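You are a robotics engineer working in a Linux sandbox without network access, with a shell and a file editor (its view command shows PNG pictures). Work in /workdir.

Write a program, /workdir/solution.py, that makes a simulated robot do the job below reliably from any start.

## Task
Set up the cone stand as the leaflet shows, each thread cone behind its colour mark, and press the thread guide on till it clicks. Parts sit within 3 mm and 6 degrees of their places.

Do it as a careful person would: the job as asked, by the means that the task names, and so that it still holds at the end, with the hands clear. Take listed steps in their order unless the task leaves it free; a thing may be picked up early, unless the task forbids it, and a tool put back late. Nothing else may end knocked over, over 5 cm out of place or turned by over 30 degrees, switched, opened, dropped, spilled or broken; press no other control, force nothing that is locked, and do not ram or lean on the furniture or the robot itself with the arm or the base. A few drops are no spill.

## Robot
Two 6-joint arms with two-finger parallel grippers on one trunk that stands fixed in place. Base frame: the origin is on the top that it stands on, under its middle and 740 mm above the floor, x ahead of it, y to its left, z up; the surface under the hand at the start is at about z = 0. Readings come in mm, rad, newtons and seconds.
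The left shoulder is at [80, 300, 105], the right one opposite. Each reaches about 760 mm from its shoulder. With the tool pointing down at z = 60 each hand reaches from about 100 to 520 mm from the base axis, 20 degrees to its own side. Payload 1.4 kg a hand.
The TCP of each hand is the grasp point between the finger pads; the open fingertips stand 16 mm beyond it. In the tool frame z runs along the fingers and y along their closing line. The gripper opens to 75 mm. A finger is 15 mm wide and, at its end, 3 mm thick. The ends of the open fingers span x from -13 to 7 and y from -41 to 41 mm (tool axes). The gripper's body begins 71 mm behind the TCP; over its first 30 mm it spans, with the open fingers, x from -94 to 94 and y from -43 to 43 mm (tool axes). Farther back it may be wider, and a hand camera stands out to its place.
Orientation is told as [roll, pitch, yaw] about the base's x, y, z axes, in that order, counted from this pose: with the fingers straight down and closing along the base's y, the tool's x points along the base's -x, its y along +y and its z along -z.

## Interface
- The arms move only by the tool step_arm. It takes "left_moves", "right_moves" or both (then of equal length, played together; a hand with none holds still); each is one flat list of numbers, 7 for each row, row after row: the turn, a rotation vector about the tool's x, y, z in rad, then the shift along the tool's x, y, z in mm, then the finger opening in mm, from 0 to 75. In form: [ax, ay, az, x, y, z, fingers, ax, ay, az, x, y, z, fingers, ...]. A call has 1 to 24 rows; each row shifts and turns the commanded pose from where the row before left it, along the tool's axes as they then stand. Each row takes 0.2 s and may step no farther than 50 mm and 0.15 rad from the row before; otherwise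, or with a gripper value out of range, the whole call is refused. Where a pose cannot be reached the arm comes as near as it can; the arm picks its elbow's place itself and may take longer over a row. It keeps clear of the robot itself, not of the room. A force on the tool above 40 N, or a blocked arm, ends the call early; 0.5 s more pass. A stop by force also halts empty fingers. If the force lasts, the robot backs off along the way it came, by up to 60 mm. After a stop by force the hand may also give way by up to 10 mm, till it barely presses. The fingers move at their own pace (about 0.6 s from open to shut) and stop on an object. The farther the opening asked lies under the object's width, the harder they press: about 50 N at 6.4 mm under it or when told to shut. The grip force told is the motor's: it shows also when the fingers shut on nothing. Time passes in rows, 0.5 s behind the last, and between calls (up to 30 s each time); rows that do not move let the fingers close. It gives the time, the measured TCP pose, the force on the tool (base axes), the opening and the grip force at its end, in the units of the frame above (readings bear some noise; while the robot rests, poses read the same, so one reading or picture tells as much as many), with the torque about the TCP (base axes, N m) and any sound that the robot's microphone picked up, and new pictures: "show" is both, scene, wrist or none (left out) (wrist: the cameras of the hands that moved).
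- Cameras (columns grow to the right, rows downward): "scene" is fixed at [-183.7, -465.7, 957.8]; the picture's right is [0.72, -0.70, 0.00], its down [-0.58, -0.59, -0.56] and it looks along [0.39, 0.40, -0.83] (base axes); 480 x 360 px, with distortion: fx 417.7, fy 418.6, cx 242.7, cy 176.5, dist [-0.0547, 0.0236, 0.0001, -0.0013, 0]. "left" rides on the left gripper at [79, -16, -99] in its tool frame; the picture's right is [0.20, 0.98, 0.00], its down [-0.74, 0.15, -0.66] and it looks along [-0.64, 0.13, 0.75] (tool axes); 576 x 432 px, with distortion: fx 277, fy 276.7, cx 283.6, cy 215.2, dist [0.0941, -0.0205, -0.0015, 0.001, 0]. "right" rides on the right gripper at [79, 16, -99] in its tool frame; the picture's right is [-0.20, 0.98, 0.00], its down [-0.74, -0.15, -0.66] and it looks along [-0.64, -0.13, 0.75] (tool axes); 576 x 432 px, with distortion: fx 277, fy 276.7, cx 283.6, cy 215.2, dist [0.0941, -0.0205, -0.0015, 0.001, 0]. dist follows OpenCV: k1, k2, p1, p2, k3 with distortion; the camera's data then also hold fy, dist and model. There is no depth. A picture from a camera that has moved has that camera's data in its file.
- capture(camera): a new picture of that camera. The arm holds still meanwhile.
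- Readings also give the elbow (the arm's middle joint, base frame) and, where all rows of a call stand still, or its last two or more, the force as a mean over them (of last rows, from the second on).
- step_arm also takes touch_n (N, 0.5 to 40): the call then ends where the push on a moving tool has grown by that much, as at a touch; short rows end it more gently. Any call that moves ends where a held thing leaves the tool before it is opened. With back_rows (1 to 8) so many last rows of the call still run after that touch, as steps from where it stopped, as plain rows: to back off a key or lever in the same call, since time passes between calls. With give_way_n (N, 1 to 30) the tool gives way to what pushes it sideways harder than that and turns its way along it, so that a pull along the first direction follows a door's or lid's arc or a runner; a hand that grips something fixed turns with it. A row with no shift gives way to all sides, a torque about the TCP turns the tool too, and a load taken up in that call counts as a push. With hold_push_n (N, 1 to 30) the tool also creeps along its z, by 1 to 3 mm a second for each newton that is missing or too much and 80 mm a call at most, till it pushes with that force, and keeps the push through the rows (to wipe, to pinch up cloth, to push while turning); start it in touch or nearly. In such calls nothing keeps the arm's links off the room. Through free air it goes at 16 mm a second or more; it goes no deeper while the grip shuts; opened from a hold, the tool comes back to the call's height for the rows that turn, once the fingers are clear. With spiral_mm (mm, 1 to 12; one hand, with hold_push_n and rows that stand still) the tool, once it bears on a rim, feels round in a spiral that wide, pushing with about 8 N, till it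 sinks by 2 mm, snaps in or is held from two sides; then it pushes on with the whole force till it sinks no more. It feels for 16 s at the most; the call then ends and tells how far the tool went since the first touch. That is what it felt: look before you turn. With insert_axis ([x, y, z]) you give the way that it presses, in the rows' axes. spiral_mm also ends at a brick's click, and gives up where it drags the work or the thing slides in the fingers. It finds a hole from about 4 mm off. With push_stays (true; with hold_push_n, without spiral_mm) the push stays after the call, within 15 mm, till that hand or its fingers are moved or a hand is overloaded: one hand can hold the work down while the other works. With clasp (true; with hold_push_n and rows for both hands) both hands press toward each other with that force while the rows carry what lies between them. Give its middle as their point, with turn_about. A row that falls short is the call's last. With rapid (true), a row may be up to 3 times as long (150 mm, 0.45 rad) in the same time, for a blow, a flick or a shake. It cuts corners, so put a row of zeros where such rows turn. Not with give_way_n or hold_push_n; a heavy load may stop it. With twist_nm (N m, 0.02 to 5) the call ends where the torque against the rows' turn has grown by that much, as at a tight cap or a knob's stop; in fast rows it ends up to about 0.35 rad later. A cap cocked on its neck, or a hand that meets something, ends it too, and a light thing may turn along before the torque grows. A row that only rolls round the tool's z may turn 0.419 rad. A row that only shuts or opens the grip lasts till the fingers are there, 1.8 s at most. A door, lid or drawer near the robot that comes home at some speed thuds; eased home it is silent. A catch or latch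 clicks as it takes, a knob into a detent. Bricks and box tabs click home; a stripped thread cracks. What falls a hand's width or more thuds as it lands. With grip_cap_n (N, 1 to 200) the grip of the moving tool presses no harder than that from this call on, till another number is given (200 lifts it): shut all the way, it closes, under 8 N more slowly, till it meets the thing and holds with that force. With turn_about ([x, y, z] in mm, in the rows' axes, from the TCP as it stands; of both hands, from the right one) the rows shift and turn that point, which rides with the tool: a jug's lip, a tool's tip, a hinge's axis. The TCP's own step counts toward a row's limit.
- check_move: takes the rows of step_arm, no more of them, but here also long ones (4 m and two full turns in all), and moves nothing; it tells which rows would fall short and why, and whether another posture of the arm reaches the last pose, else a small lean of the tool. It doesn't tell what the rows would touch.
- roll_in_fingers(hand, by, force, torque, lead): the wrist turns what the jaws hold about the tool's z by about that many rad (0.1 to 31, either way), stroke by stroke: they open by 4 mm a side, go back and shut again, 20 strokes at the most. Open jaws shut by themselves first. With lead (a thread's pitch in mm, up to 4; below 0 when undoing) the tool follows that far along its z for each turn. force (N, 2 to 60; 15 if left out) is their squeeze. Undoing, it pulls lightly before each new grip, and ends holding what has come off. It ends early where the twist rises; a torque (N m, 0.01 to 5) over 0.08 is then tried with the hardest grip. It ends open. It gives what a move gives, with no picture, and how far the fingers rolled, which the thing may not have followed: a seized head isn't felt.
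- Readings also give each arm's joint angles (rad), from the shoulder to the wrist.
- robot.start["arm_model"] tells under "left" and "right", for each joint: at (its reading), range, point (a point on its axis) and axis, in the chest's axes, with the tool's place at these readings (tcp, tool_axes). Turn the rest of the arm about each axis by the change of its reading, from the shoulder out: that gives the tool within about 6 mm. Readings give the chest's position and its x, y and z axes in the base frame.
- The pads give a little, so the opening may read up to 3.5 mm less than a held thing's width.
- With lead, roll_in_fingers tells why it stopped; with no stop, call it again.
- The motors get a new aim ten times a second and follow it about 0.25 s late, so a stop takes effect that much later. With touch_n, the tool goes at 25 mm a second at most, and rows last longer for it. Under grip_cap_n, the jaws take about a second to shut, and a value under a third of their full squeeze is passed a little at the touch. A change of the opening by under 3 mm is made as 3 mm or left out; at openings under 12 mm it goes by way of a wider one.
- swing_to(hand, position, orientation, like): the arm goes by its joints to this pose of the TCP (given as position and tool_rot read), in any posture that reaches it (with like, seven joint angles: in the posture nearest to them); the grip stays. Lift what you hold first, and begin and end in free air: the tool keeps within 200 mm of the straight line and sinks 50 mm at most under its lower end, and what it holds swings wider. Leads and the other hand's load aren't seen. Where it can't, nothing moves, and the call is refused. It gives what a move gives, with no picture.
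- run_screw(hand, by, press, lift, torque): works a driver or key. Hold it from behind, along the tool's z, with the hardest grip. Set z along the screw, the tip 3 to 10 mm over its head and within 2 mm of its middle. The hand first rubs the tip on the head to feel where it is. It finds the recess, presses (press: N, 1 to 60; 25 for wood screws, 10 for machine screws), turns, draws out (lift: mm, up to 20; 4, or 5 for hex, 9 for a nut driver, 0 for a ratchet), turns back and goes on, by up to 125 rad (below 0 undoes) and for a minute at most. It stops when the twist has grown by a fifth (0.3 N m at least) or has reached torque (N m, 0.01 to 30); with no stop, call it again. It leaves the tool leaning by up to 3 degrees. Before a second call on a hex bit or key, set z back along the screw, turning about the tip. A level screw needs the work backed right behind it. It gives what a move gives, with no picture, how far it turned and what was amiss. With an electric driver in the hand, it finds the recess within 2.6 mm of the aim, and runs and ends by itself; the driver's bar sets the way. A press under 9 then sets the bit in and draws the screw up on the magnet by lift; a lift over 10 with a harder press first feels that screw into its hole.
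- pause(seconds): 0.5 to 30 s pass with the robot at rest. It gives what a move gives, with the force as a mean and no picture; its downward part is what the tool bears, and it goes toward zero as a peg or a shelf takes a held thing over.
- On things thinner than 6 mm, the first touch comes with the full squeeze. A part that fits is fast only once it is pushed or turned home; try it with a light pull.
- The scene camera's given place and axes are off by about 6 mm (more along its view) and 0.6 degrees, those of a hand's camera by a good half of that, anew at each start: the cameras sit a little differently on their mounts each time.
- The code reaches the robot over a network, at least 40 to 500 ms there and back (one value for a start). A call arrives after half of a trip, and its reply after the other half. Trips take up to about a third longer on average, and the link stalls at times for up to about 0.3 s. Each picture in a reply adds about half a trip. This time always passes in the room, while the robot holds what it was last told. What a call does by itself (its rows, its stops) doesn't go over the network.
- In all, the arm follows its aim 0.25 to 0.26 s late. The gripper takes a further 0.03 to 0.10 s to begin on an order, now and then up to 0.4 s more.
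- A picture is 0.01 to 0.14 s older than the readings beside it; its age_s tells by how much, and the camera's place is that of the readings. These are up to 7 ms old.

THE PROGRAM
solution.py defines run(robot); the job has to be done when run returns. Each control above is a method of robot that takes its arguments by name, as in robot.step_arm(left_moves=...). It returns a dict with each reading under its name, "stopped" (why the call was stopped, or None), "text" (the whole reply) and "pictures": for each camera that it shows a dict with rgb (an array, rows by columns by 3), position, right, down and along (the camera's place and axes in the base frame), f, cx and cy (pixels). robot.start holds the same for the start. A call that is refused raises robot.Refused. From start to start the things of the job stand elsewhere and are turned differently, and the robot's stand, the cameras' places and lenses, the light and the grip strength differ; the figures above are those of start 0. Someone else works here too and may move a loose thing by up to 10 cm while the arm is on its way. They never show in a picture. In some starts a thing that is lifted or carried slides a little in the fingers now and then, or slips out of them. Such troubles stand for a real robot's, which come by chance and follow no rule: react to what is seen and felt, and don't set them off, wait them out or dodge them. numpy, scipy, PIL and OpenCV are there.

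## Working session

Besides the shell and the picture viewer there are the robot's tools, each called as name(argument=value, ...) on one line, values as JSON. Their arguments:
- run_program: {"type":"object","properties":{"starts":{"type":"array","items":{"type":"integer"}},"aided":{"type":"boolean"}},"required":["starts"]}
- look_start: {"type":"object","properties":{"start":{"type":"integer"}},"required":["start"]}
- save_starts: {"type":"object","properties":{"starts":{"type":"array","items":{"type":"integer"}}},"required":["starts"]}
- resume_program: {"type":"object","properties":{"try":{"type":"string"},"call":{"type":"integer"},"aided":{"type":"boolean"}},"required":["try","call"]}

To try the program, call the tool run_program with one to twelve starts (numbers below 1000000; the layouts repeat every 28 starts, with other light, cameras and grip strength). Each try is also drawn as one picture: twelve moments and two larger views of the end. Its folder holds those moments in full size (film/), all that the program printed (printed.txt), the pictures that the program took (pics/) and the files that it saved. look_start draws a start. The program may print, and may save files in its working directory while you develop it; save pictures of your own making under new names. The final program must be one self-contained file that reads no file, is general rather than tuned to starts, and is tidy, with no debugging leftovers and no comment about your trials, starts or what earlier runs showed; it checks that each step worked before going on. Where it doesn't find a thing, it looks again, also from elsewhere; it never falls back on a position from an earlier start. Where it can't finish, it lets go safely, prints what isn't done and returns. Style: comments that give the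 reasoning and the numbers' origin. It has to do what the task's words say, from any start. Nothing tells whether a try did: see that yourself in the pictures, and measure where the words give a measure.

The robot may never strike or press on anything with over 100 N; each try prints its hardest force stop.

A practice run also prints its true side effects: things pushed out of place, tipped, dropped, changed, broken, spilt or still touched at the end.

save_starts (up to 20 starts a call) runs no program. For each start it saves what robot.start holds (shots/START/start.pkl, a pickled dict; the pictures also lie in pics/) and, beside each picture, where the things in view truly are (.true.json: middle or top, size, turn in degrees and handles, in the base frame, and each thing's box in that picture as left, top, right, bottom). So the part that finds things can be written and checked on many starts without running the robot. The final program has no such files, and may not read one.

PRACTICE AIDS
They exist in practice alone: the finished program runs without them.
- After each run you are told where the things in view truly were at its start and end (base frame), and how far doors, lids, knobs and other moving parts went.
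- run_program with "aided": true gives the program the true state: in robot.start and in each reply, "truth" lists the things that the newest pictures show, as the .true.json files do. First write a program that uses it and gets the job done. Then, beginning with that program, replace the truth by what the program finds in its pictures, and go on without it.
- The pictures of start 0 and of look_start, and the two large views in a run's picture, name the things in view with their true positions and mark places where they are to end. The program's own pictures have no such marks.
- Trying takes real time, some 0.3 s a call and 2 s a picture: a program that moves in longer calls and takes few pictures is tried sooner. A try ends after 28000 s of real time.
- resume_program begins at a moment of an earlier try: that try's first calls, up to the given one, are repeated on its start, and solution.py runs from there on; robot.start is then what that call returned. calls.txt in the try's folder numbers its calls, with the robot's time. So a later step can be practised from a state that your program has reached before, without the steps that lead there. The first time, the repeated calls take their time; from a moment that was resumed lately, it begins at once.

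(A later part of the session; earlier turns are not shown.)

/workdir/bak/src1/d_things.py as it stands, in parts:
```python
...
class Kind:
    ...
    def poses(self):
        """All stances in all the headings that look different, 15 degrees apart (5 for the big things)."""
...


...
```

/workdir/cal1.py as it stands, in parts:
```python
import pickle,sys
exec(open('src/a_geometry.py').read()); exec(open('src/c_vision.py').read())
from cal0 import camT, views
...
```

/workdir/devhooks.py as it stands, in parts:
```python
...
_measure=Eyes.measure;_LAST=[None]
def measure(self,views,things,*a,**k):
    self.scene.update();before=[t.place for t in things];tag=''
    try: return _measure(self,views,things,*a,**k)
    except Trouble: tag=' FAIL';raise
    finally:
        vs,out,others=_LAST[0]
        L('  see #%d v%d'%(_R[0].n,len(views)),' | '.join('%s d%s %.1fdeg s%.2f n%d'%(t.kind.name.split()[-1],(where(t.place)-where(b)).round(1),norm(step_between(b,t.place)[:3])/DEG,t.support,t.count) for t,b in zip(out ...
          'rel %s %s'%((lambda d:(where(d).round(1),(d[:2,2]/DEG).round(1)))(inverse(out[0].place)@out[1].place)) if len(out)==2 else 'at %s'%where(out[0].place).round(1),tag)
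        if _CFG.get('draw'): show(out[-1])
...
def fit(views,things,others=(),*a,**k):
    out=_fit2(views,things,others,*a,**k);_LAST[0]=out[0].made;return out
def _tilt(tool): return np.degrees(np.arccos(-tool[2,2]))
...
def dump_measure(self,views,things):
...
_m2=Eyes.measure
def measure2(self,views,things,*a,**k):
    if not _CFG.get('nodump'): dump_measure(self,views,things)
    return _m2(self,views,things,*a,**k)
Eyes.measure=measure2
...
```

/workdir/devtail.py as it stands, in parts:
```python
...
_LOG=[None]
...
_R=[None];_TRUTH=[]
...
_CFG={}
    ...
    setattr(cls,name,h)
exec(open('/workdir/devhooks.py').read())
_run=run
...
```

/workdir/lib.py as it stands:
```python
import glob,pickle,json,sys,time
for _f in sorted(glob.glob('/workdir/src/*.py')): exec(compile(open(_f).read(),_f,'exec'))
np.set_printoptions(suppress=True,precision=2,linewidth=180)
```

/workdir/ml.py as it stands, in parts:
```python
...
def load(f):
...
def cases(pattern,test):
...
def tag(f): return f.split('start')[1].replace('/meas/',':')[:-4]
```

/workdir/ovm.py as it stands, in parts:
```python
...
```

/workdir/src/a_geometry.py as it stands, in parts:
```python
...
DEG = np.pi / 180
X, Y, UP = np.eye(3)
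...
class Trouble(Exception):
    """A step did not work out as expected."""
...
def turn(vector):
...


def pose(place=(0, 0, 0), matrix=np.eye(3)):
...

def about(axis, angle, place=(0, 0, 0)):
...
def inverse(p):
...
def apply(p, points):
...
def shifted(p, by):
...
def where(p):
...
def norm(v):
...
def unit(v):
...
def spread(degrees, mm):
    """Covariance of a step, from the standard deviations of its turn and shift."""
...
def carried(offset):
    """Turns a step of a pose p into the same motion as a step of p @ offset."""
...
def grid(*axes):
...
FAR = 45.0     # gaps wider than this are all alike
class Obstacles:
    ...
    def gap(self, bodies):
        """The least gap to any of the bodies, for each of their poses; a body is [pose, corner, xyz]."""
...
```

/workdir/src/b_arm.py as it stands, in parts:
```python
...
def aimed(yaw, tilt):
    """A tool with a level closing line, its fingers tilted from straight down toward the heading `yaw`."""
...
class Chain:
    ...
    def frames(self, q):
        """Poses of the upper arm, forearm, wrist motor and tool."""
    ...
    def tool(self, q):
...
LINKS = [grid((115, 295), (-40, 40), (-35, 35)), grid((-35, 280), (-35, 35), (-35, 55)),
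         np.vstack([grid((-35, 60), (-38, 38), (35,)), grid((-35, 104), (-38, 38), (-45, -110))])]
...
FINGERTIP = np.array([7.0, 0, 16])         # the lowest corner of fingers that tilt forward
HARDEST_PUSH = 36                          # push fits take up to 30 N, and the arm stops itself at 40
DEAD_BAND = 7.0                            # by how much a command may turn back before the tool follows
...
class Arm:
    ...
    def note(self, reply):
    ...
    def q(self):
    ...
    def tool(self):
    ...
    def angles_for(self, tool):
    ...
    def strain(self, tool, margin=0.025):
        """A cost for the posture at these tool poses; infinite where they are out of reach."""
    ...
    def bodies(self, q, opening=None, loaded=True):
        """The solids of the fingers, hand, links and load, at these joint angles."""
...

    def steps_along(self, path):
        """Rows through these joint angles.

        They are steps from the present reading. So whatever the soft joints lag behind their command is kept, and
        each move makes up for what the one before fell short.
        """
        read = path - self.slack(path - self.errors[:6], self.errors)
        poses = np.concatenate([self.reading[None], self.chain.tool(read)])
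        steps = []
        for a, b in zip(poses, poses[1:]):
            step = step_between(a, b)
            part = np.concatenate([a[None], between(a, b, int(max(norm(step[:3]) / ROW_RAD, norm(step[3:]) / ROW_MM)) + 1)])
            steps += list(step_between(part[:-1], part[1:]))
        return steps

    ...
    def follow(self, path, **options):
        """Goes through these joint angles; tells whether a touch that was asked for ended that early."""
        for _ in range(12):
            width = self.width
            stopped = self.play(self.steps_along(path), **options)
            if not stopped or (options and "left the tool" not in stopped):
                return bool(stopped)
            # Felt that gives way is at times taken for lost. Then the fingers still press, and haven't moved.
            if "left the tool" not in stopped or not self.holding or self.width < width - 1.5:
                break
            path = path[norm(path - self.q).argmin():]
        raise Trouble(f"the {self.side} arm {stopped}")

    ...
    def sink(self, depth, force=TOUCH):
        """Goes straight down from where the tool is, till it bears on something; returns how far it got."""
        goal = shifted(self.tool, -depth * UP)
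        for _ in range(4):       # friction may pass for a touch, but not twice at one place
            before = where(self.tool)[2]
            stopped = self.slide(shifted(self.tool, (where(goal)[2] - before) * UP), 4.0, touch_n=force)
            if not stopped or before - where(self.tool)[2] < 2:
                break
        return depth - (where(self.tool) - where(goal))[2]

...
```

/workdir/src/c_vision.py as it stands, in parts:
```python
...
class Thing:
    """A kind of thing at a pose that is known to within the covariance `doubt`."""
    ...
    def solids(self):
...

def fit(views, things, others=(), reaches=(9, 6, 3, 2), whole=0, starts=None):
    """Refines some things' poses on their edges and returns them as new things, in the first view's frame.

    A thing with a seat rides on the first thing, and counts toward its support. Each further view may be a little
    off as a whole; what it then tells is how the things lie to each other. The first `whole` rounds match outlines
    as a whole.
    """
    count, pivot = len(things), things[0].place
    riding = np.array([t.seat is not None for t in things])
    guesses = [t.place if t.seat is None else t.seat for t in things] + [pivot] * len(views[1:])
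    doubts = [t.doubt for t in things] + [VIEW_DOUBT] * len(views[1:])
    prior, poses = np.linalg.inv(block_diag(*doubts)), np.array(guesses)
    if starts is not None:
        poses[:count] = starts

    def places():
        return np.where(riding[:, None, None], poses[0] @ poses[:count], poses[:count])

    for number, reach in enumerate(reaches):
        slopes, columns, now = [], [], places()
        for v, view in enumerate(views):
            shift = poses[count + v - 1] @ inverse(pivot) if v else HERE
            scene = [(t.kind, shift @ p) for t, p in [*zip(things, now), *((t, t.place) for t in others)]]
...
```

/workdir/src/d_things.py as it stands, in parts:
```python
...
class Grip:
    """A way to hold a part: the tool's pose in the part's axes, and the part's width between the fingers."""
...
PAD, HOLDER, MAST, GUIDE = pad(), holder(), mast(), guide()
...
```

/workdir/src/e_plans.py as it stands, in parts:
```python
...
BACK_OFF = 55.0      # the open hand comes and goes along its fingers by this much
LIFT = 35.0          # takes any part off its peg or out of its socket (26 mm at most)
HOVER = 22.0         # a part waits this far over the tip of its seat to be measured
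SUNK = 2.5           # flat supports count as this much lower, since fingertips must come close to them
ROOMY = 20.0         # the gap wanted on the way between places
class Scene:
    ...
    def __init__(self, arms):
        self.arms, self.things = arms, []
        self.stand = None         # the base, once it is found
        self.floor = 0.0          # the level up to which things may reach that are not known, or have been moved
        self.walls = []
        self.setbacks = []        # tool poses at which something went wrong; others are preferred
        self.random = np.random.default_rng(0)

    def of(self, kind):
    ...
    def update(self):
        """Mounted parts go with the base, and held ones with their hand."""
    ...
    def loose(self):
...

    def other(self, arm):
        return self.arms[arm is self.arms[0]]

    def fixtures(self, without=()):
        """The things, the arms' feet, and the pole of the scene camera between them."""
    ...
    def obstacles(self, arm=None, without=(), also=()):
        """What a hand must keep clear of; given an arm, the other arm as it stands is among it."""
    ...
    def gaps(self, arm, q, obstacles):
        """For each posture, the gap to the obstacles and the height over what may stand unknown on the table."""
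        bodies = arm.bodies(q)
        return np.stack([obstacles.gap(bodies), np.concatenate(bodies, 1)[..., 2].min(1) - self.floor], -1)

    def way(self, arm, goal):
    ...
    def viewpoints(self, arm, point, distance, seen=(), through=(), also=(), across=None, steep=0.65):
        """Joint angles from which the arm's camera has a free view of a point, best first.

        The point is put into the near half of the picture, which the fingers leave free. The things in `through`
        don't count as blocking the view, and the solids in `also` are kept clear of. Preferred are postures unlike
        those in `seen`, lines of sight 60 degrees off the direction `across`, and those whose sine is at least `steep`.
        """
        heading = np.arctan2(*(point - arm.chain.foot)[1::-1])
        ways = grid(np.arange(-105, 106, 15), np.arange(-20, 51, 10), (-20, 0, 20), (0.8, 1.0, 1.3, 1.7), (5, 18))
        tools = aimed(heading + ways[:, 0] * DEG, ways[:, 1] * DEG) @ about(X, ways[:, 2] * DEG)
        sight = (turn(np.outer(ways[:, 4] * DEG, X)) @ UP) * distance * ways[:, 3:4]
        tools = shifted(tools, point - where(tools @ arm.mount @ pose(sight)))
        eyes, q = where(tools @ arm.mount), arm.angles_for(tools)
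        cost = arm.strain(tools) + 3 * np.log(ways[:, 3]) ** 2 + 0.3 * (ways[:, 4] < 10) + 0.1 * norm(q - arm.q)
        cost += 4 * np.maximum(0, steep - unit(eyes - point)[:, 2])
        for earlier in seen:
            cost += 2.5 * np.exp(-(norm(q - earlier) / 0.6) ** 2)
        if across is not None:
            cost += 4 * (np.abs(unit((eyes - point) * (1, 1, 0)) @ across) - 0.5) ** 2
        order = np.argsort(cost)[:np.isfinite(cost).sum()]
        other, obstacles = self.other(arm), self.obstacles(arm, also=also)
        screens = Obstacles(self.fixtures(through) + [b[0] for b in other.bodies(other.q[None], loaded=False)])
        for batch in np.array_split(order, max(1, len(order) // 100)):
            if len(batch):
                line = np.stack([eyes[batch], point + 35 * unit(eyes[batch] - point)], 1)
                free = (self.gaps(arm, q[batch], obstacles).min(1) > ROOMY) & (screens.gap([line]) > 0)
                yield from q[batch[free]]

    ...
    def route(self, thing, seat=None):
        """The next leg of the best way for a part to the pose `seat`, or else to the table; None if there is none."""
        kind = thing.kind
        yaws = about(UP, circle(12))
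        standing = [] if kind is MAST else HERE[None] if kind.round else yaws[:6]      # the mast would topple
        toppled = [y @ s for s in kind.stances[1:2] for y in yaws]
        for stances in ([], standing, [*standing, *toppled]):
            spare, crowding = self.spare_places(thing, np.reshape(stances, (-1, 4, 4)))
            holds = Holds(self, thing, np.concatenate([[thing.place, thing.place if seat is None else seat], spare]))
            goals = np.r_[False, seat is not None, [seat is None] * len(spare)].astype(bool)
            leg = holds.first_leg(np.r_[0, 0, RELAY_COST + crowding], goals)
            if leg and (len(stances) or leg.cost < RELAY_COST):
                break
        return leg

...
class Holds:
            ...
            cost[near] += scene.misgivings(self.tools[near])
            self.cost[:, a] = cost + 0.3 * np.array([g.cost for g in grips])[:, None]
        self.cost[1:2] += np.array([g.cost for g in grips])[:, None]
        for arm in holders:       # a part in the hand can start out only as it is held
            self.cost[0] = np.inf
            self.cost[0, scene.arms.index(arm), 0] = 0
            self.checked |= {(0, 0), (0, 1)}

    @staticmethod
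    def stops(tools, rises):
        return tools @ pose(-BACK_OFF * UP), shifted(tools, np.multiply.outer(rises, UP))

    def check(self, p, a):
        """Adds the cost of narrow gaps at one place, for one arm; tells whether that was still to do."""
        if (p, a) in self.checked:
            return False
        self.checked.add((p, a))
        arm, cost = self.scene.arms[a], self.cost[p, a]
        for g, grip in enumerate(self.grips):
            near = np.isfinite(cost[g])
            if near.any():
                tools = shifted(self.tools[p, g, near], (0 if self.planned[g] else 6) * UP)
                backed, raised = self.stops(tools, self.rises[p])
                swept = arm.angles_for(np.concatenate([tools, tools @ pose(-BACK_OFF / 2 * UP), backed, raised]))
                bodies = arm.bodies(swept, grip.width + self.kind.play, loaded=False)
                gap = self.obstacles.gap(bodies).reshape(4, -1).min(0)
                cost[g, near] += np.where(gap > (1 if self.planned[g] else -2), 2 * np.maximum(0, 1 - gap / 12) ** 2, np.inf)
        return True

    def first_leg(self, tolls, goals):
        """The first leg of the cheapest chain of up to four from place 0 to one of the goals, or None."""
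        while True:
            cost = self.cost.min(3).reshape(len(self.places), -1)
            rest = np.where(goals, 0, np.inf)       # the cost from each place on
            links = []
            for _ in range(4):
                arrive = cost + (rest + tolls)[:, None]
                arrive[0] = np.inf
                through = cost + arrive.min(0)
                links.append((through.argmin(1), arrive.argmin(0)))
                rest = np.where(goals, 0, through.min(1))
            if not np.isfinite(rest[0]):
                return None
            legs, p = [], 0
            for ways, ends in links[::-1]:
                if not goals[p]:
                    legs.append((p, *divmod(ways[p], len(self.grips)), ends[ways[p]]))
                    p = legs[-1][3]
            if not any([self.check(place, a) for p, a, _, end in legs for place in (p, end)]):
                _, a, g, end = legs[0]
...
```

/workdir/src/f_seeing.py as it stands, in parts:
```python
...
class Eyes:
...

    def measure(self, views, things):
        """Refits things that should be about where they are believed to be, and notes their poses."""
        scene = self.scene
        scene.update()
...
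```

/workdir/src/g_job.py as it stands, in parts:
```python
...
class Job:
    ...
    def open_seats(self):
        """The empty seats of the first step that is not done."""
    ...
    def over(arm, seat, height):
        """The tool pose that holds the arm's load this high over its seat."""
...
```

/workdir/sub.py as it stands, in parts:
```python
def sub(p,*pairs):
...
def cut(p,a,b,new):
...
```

View /workdir/v/a.png

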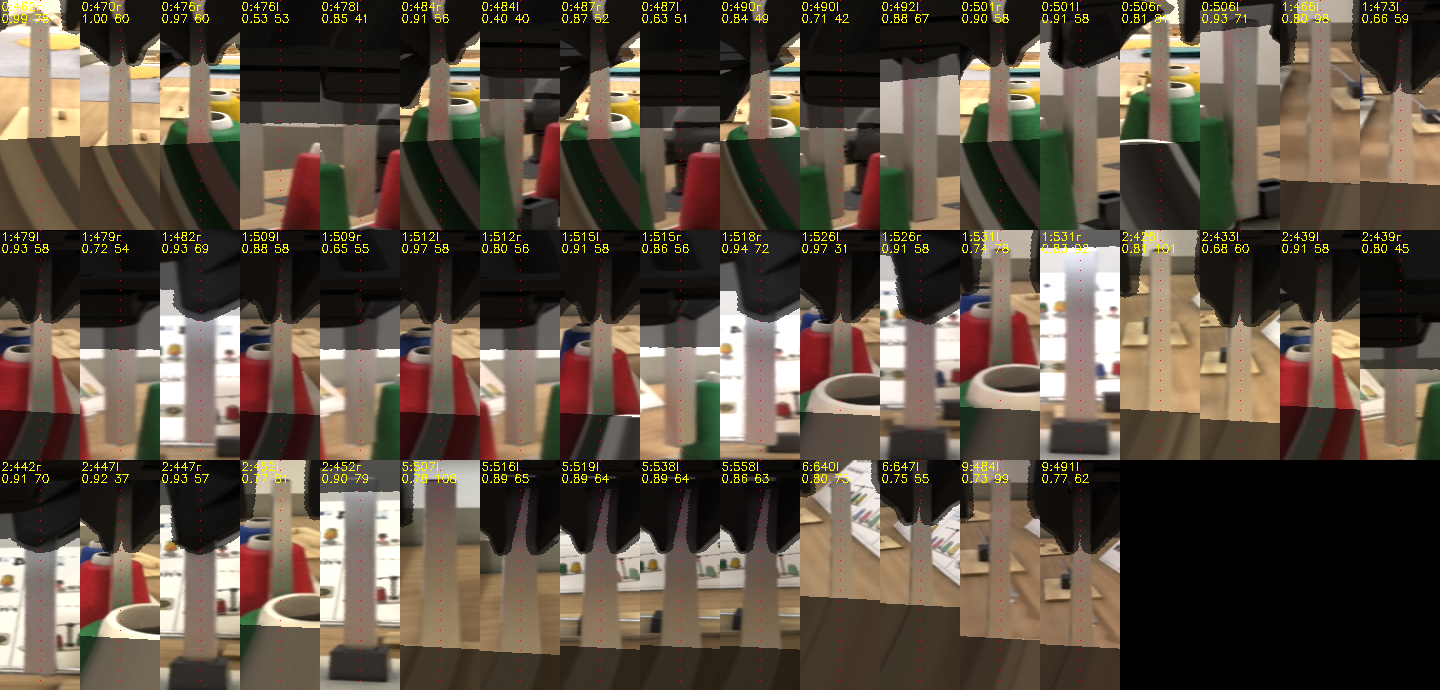

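```bash
cd /workdir && cat > t.py <<'E'
exec(open('ml.py').read())
import builtins;P=builtins.print
for f in ['023_start5/meas/519','023_start5/meas/558','023_start1/meas/552','023_start9/meas/525','023_start0/meas/521','023_start9/meas/657','023_start6/meas/298']:
    job,views,things=load('/workdir/runs/'+f+'.pkl');sc=job.scene;arm=[a for a in job.arms if a.load][0];seat=[s for s in job.open_seats()][0]
    seat=min(job.open_seats(),key=lambda s:norm(where(s.place)-where(arm.load.place)))
    w=sc.other(arm);kind=seat.kind
    tip = apply(seat.place, (kind.depth + HOVER / 2) * UP);seated = job.over(arm, seat, 0)
    way = arm.angles_for(np.array([job.over(arm, seat, kind.depth / 2), seated, seated @ pose(-BACK_OFF * UP)]))
    swept = [solid for body in arm.bodies(way, loaded=False) for solid in body]
    point=tip;distance=150
    heading = np.arctan2(*(point - w.chain.foot)[1::-1])
    for tl in (np.arange(-20, 51, 10),np.arange(-20,81,10)):
      for ds in ((0.8, 1.0, 1.3, 1.7),(0.8, 1.0, 1.3, 1.7,2.2)):
        ways = grid(np.arange(-105, 106, 15), tl, (-20, 0, 20), ds, (5, 18))
        tools = aimed(heading + ways[:, 0] * DEG, ways[:, 1] * DEG) @ about(X, ways[:, 2] * DEG)
        sight = (turn(np.outer(ways[:, 4] * DEG, X)) @ UP) * distance * ways[:, 3:4]
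        tools = shifted(tools, point - where(tools @ w.mount @ pose(sight)))
        ok=np.isfinite(w.strain(tools));tools=tools[ok];eyes,q=where(tools@w.mount),w.angles_for(tools)
        g=sc.gaps(w,q,sc.obstacles(w,also=swept)).min(1)>ROOMY
        line = np.stack([eyes, point + 35 * unit(eyes - point)], 1)
        s1=Obstacles(sc.fixtures()).gap([line])>0;s2=Obstacles([b[0] for b in arm.bodies(arm.q[None],loaded=False)]).gap([line])>0
        P(f[9:],arm.side,kind.name,'tool',where(arm.tool).round(),'dir',arm.tool[:3,2].round(1),'reach',ok.sum(),'clear',g.sum(),'things',(g&s1).sum(),'hand',(g&s2).sum(),'all',(g&s1&s2).sum())
E
python3 t.py
```

```text
5/meas/519 left mast tool [274. -90. 208.] dir [ 0.6 -0.1 -0.8] reach 2004 clear 0 things 0 hand 0 all 0
5/meas/519 left mast tool [274. -90. 208.] dir [ 0.6 -0.1 -0.8] reach 2144 clear 11 things 0 hand 11 all 0
5/meas/519 left mast tool [274. -90. 208.] dir [ 0.6 -0.1 -0.8] reach 2471 clear 0 things 0 hand 0 all 0
5/meas/519 left mast tool [274. -90. 208.] dir [ 0.6 -0.1 -0.8] reach 2612 clear 11 things 0 hand 11 all 0
5/meas/558 left mast tool [277. -86. 200.] dir [ 0.6 -0.1 -0.8] reach 2028 clear 0 things 0 hand 0 all 0
5/meas/558 left mast tool [277. -86. 200.] dir [ 0.6 -0.1 -0.8] reach 2173 clear 9 things 1 hand 9 all 1
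5/meas/558 left mast tool [277. -86. 200.] dir [ 0.6 -0.1 -0.8] reach 2490 clear 0 things 0 hand 0 all 0
5/meas/558 left mast tool [277. -86. 200.] dir [ 0.6 -0.1 -0.8] reach 2635 clear 9 things 1 hand 9 all 1
1/meas/552 right thread guide tool [ 305. -136.  263.] dir [ 0.4  0.2 -0.9] reach 234 clear 0 things 0 hand 0 all 0
1/meas/552 right thread guide tool [ 305. -136.  263.] dir [ 0.4  0.2 -0.9] reach 295 clear 36 things 36 hand 36 all 36
1/meas/552 right thread guide tool [ 305. -136.  263.] dir [ 0.4  0.2 -0.9] reach 801 clear 19 things 19 hand 19 all 19
1/meas/552 right thread guide tool [ 305. -136.  263.] dir [ 0.4  0.2 -0.9] reach 978 clear 125 things 125 hand 125 all 125
9/meas/525 right thread guide tool [ 270. -109.  261.] dir [ 0.4  0.2 -0.9] reach 366 clear 0 things 0 hand 0 all 0
9/meas/525 right thread guide tool [ 270. -109.  261.] dir [ 0.4  0.2 -0.9] reach 425 clear 24 things 24 hand 24 all 24
9/meas/525 right thread guide tool [ 270. -109.  261.] dir [ 0.4  0.2 -0.9] reach 955 clear 10 things 10 hand 10 all 10
9/meas/525 right thread guide tool [ 270. -109.  261.] dir [ 0.4  0.2 -0.9] reach 1122 clear 102 things 102 hand 102 all 102
0/meas/521 left thread guide tool [181. -90. 269.] dir [-0.  -0.5 -0.9] reach 554 clear 0 things 0 hand 0 all 0
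0/meas/521 left thread guide tool [181. -90. 269.] dir [-0.  -0.5 -0.9] reach 554 clear 0 things 0 hand 0 all 0
0/meas/521 left thread guide tool [181. -90. 269.] dir [-0.  -0.5 -0.9] reach 874 clear 4 things 4 hand 4 all 4
0/meas/521 left thread guide tool [181. -90. 269.] dir [-0.  -0.5 -0.9] reach 874 clear 4 things 4 hand 4 all 4
9/meas/657 left thread guide tool [ 260. -137.  270.] dir [ 0.5 -0.5 -0.7] reach 568 clear 0 things 0 hand 0 all 0
9/meas/657 left thread guide tool [ 260. -137.  270.] dir [ 0.5 -0.5 -0.7] reach 568 clear 0 things 0 hand 0 all 0
9/meas/657 left thread guide tool [ 260. -137.  270.] dir [ 0.5 -0.5 -0.7] reach 923 clear 0 things 0 hand 0 all 0
9/meas/657 left thread guide tool [ 260. -137.  270.] dir [ 0.5 -0.5 -0.7] reach 923 clear 0 things 0 hand 0 all 0
6/meas/298 left felt pad tool [ 240. -211.  125.] dir [ 0.2 -0.6 -0.8] reach 1407 clear 0 things 0 hand 0 all 0
6/meas/298 left felt pad tool [ 240. -211.  125.] dir [ 0.2 -0.6 -0.8] reach 1407 clear 0 things 0 hand 0 all 0
6/meas/298 left felt pad tool [ 240. -211.  125.] dir [ 0.2 -0.6 -0.8] reach 1586 clear 0 things 0 hand 0 all 0
6/meas/298 left felt pad tool [ 240. -211.  125.] dir [ 0.2 -0.6 -0.8] reach 1586 clear 0 things 0 hand 0 all 0
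```

```bash
cd /workdir && grep -A1 '^stock #380' runs/023_start5/dev.log | tail -1 | grep -o 'yellow[^;]*'; cat > t.py <<'E'
exec(open('ml.py').read())
import builtins;P=builtins.print
for f,n in [('023_start0/meas/568',582),('023_start5/meas/558',562),('023_start5/meas/345',351)]:
    job,views,things=load('/workdir/runs/'+f+'.pkl');sc=job.scene;arm=[a for a in job.arms if a.load][0]
    c=[c for c in _R[0].calls if c[0]==n][0];arm.note(c[3]);sc.update()
    fr=arm.chain.frames(arm.q[None]);load_=[apply(fr[3]@inverse(arm.grip.tool),s) for s in arm.load.kind.solids]
    own=[grid((0,295),(-40,40),(-35,35)),LINKS[1],LINKS[2]]
    P(f,where(arm.tool).round(),arm.tool[:3,2].round(2),'own links',[Obstacles([o]).gap([apply(inverse(fr[k]),s) for s in load_]) for k,o in enumerate(own)],'rest',sc.obstacles(arm).gap(load_),c[3]['text'].split('\n')[-3:])
    rows=np.reshape(c[2][arm.side+'_moves'],(-1,7));P('   rows mm',norm(rows[:,3:6]).round(),'rad',norm(rows[:,:3]).round(2).tolist())
E
python3 t.py; python3 ovm.py 4 .36 023_start5:349 023_start5:357 023_start5:561 023_start0:571 2>&1 | tail -1; ls runs/023_start5/pics | sed -n '/^3[56]/p' | tr '\n' ' '
```

```text
yellow cone [199 -59  31] l103 s0.92
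023_start0/meas/568 [ 132. -218.  213.] [ 0.3  0.5 -0.8] own links [array([45.], dtype=float32), array([45.], dtype=float32), array([45.], dtype=float32)] rest [34.7] ['chest position: [-0.1, 0.0, 104.9]', 'chest axes: [[1.0, 0.0, 0.0], [0.0, 1.0, 0.0], [0.0, 0.0, 1.0]]', 'stopped in row 21 (right hand): the held thing left the tool; the commanded pose is now the measured one']
   rows mm [ 6.  8.  9.  9. 10.  5.  5.  4.  4.  4.  4.  4.  4.  4.  4.  4.  4.  4.  4.  4.  4.  4.  4.  4.] rad [0.06, 0.08, 0.09, 0.1, 0.11, 0.06, 0.06, 0.07, 0.07, 0.08, 0.08, 0.08, 0.08, 0.08, 0.08, 0.08, 0.08, 0.08, 0.08, 0.08, 0.08, 0.08, 0.08, 0.08]
023_start5/meas/558 [210.   8. 344.] [ 0.5 -0.5 -0.7] own links [array([45.], dtype=float32), array([45.], dtype=float32), array([45.], dtype=float32)] rest [45.] ['chest axes: [[1.0, 0.0, 0.0], [0.0, 1.0, 0.0], [0.0, 0.0, 1.0]]', 'heard: thud, thud', 'stopped in row 12 (left hand): the held thing left the tool; the commanded pose is now the measured one']
   rows mm [21. 25. 28. 31. 34. 18. 18. 35. 12. 12. 12. 12. 12. 12. 11. 11. 10. 10.  9.  9.  8.  8.  7.  7.] rad [0.06, 0.07, 0.08, 0.09, 0.11, 0.06, 0.06, 0.12, 0.11, 0.11, 0.12, 0.12, 0.12, 0.12, 0.12, 0.12, 0.12, 0.11, 0.11, 0.1, 0.05, 0.04, 0.04, 0.04]
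023_start5/meas/345 [225. -42. 172.] [ 0.3  0.5 -0.8] own links [array([45.], dtype=float32), array([45.], dtype=float32), array([45.], dtype=float32)] rest [24.4] ['chest position: [-0.1, 0.0, 104.9]', 'chest axes: [[1.0, 0.0, 0.0], [0.0, 1.0, 0.0], [0.0, 0.0, 1.0]]', 'stopped in row 5 (right hand): the held thing left the tool; the commanded pose is now the measured one']
   rows mm [16. 16. 15. 17. 17. 16. 15. 14. 13. 12. 11. 10.  9.] rad [0.05, 0.05, 0.05, 0.05, 0.05, 0.05, 0.05, 0.04, 0.04, 0.04, 0.03, 0.03, 0.03]
IndexError: list index out of range
354_left.json 354_left.png 361_left.json 361_left.png 366_left.json 366_left.png 367_right.json 367_right.png 
```

```bash
cd /workdir && cat > e.py <<'E'
from sub import *
sub('src/c_vision.py','reaches=(9, 6, 3, 2), whole=0, starts=None):','reaches=(9, 6, 3, 2), whole=0):','''    if starts is not None:
        poses[:count] = starts
''','')
sub('src/b_arm.py','''            width = self.width
            stopped = self.play''','''            stopped = self.play''','''Then the fingers still press, and haven't moved.
            if "left the tool" not in stopped or not self.holding or self.width < width - 1.5:''','''Then the fingers still press on it.
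            if "left the tool" not in stopped or not self.holding:''',
'for _ in range(4):       # friction may pass','for _ in range(12):       # friction may pass',
'''    def steps_along(self, path):''','''    def load_gap(self, q):
        """How far the load stays from the arm's own upper arm and forearm."""
        frames = self.chain.frames(q)
        load = frames[3] @ inverse(self.grip.tool)
        return np.min([Obstacles([link]).gap([apply(inverse(frame) @ load, s) for s in self.load.kind.solids])
                       for frame, link in zip(frames, LINKS[:2])], 0)

    def steps_along(self, path):''')
sub('src/e_plans.py','''HOVER = 22.0 ''','''HOVER = 24.0 ''','''        bodies = arm.bodies(q)
        return np.stack([obstacles.gap(bodies), np''','''        bodies = arm.bodies(q)
        gap = np.minimum(obstacles.gap(bodies), arm.load_gap(q) if arm.load else FAR)
        return np.stack([gap, np''',
'''    def other(self, arm):''','''    def assembly(self):
        """The base and those mounted parts whose outlines help to locate it."""
        return [self.stand] + [t for t in self.things if t.seat is not None and t.kind.look != "dark"]

    def other(self, arm):''')
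cut('src/e_plans.py','''        heading = np.arctan2(*(point''','''        for earlier in seen''','''        heading = np.arctan2(*(point - arm.chain.foot)[1::-1])
        yaw, tilt, roll, down, aside = self.random.uniform((-110, -20, -30, 3, -25), (110, 75, 30, 22, 25), (12000, 5)).T * DEG
        stretch = self.random.uniform(-0.25, 0.85, len(yaw))       # from 0.8 to 2.3 times the distance wished for
        tools = aimed(heading + yaw, tilt) @ about(X, roll)
        sight = unit(np.c_[np.tan(aside), -np.tan(down), np.ones(len(yaw))]) * distance * np.exp(stretch)[:, None]
        tools = shifted(tools, point - where(tools @ arm.mount @ pose(sight)))
        eyes, q = where(tools @ arm.mount), arm.angles_for(tools)
        cost = arm.strain(tools) + 3 * stretch ** 2 + 5 * aside ** 2 + 6 * (down - 18 * DEG) ** 2 + 0.1 * norm(q - arm.q)
        cost += 4 * np.maximum(0, steep - unit(eyes - point)[:, 2])
''')
cut('src/e_plans.py','''        for stances in ([], standing''','''            spare, crowding''','''        choices = [[], standing, [*standing, *toppled]]
        if thing not in self.loose():       # if all else fails, it is put down as it hangs in the fingers
            choices.append(yaws @ shifted(thing.place, -where(thing.place) * (1, 1, 0) - np.vstack(thing.solids())[:, 2].min() * UP))
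        for stances in choices:
''')
cut('src/f_seeing.py','    def measure(self, views, things)',None,'''    @staticmethod
    def expected(thing, arm):
        """A thing as a fit's first guess. In a hand it is free mainly to pivot about the closing line, and to slide."""
        if not arm:
            return Thing(thing.kind, thing.place, spread(1 if thing.kind is MAST else 4, 3))
        to_part = carried(inverse(arm.grip.tool))
        doubt = spread((0.5, 1.2, 0.7) if thing.kind is MAST else (3, 4, 2), (2, 0.8, 2))
        return Thing(thing.kind.held, thing.place, to_part @ doubt @ to_part.T)

    @staticmethod
    def slipped(view, arm, guess, others):
        """The best fit for a load that has swung between the fingertips or slid down, sought in steps of 8 and 12 mm."""
        pivot = arm.tool @ pose(PINCH)
        swings = pivot @ about(Y, np.arange(-6, 7) * 8 / guess.kind.radius) @ inverse(pivot) @ guess.place
        found = [fit([view], [Thing(guess.kind, shifted(swing, -slide * UP), 4 * guess.doubt)], others, (14, 7, 3, 2), 2)[0]
                 for swing in swings for slide in (0, 12, 24)]
        return max(found, key=lambda t: t.support * min(t.count, 40))

    def measure(self, views, thing, with_stand=False):
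        """Refits a thing that should be about where it is believed to be, and the stand if asked; returns the fit."""
        scene = self.scene
        scene.update()
        arm = next((arm for arm in scene.arms if arm.load is thing), None)
        members = [t for t in scene.assembly() if with_stand and t is not thing]
        others = [t for t in scene.things if t is not thing and t not in members]
        # A cone has nearly 2 mm of play on its holder, the mast next to none in its socket.
        stand = [Thing(t.kind, t.place, spread(0.7, 3) if t is scene.stand else spread(0.1, 0.2) if t.kind is MAST
                       else spread(0.3, (1.2, 1.2, 0.4)), t.seat) for t in members]
        guess, reaches = self.expected(thing, arm), (22, 10, 5, 3, 2, 2)
        found = fit(views, stand + [guess], others, reaches, 2)
        if arm and found[-1].support < 0.6:
            guess.place = self.slipped(views[0], arm, guess, others + found[:-1]).place
            again = fit(views, stand + [guess], others, reaches[1:], 1)
            found = again if again[-1].support > found[-1].support + 0.1 else found
        if with_stand:
            scene.stand_found = found[0].convincing
            if not scene.stand_found:
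                raise Trouble("the base is not where it was")
            scene.stand.place = found[0].place
        if not found[-1].convincing:
            raise Trouble(f"the {thing.kind.name} is not where it was")
        thing.place = found[-1].place
        if arm:
            arm.grip = Grip(0 * UP, inverse(thing.place) @ arm.tool, 0 * UP, arm.grip.width)
        scene.update()
        return found[-1]
''')
sub('src/b_arm.py','''HARDEST_PUSH =''','''PINCH = np.array([2.0, 0, 10])             # about where the fingers meet the parts
HARDEST_PUSH =''')
sub('src/e_plans.py','''        self.floor = 0.0 ''','''        self.stand_found = True   # whether it was in its place when last looked for
        self.floor = 0.0 ''')
sub('devhooks.py','''def measure(self,views,things,*a,**k):
    self.scene.update();before=[t.place for t in things];tag=''
    try: return _measure(self,views,things,*a,**k)
    except Trouble: tag=' FAIL';raise
    finally:
        vs,out,others=_LAST[0]
''','''def measure(self,views,thing,with_stand=False):
    self.scene.update();before=[t.place for t in [self.scene.stand]*with_stand+[thing]];tag='';_LAST[0]=None;_LAST[1:]=[]
    try: r=_measure(self,views,thing,with_stand);_LAST[0]=r.made;return r
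    except Trouble: tag=' FAIL';raise
    finally:
        vs,out,others=_LAST[0];out=[out[0]]*with_stand+[out[-1]];tag+=' SLIPFIT'*(len(_LAST)>2)
''','''_LAST[0]=out[0].made;return out''','''_LAST[0]=out[0].made;_LAST[1:]=_LAST[1:3]+[1];return out''',
'''def measure2(self,views,things,*a,**k):
    if not _CFG.get('nodump'): dump_measure(self,views,things)
    return _m2(self,views,things,*a,**k)''','''def measure2(self,views,thing,with_stand=False):
    if not _CFG.get('nodump'): dump_measure(self,views,[self.scene.stand]*with_stand+[thing])
    return _m2(self,views,thing,with_stand)''')
E
python3 e.py; cat > t.py <<'E'
exec(open('ml.py').read())
_LOG[0]=open(sys.argv[2],'w')
for f in cases(sys.argv[1],lambda names,d:True):
    job,views,things=load(f);_LOG[0].write(tag(f).split(':')[0]);t=time.time()
    for m in job.scene.of(MAST):
        if m.seat is not None: m.seat=pose(12*UP)
    try: job.eyes.measure(views,things[-1],len(things)>1)
    except Trouble: pass
E
(time python3 t.py '023_start[012]' m1.txt) 2>&1 | grep -v '^$\|user\|sys' & python3 t.py '023_start[569]' m2.txt; wait; cat m1.txt m2.txt > m.txt; grep -c . m.txt; grep 'FAIL\|SLIP' m.txt | sed 's/  */ /g' | cut -c1-170
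```

```text
real	0m47.759s
425
0 see #304 v2 base d[-0.3 0.8 -0.1] 0.0deg s0.94 n333 | holder d[-0.7 -0. 0.2] 0.5deg s0.59 n34 rel [-53.1 -0.5 69.7] [-0.3 0.3] SLIPFIT
0 see #476 v2 base d[-0. 5.3 0.5] 0.4deg s0.85 n337 | mast d[ -1.9 -12.1 -0.3] 2.7deg s0.56 n60 rel [18.8 -4.2 57.7] [-2.8 0.2] SLIPFIT
0 see #478 v3 base d[2.1 1.1 0.6] 0.2deg s0.84 n602 | mast d[ -2.2 -11.6 -22.5] 5.9deg s0.42 n72 rel [21.4 -4.9 34.8] [-6.7 0.8] FAIL SLIPFIT
0 see #484 v2 base d[ 2. -0.7 0.8] 0.5deg s0.82 n301 | mast d[ -0.3 -1.1 -11.4] 3.3deg s0.78 n76 rel [-6.9 1. 17.8] [-1. 0.1] SLIPFIT
0 see #490 v2 base d[ 1.4 -1.6 0.1] 0.3deg s0.81 n293 | mast d[ 1.4 8.7 -12.1] 2.0deg s0.78 n70 rel [-9.2 0.1 49.7] [ 0. -0.2] SLIPFIT
0 see #492 v3 base d[-0. -1.5 1.4] 0.3deg s0.84 n609 | mast d[ 2.4 16.4 -0.4] 3.2deg s0.52 n79 rel [-19. 0.5 61.2] [ 2. -0.4] SLIPFIT
0 see #568 v2 base d[1.5 0.6 0.2] 0.9deg s0.70 n140 | guide d[ 0.1 0.4 -0.2] 0.1deg s0.64 n102 rel [ 0.4 0.6 230.9] [0.5 0.7] FAIL
5 see #345 v1 cone d[ 2.6 -0.6 -30. ] 1.1deg s0.77 n80 at [ 391.6 -394. 9.5] SLIPFIT
6 see #102 v2 base d[-0. -0.7 -0.3] 0.3deg s0.93 n234 | pad d[-0.7 -1.3 2.3] 17.1deg s0.85 n48 rel [-133.8 0.6 80.2] [-14.7 6.6] SLIPFIT
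6 see #111 v3 base d[ 0.4 0.1 -0.1] 0.1deg s0.93 n380 | pad d[-0.2 0.3 0. ] 0.4deg s0.48 n52 rel [-133.6 -0.6 107.3] [-0.4 -1.5] FAIL SLIPFIT
6 see #143 v2 base d[-0.3 0.2 0.7] 0.2deg s0.93 n304 | pad d[ 2.3 -3. -7.1] 8.7deg s0.81 n75 rel [-130.9 -0. 86.3] [ 6.5 -5. ] SLIPFIT
6 see #146 v2 base d[-0. 0. -0.] 0.1deg s0.94 n290 | pad d[ 1.3 0.3 -0.2] 1.4deg s0.51 n38 rel [-131.2 1.5 106.8] [ 1. -1.1] SLIPFIT
6 see #322 v1 pad d[ 1.3 -3.2 -1.6] 55.5deg s1.00 n22 at [271.7 -68.5 40.5] SLIPFIT
6 see #379 v2 base d[-0.5 0.2 -0.2] 0.1deg s0.95 n406 | pad d[-2.2 -2.3 3.5] 10.8deg s0.69 n57 rel [-52. -2.4 76.1] [-5. 9.2] SLIPFIT
9 see #281 v2 base d[1. 0.5 0.2] 0.2deg s0.92 n379 | holder d[ 0. -0.4 0.1] 0.8deg s0.54 n37 rel [-52.6 0.5 67.3] [-0.6 -0.4] SLIPFIT
9 see #309 v2 base d[ 0.5 0.1 -0.8] 0.1deg s0.83 n160 | holder d[-1.3 0.8 -0.4] 2.3deg s0.51 n37 rel [-130.4 1.1 75.6] [-0.7 1.2] SLIPFIT
9 see #578 v1 base d[1.5 0.3 0.9] 0.4deg s0.94 n166 | guide d[ 2.7 -3. 5. ] 16.2deg s0.72 n61 rel [ -8.2 -3.2 238.3] [-10.8 -13. ] SLIPFIT
```

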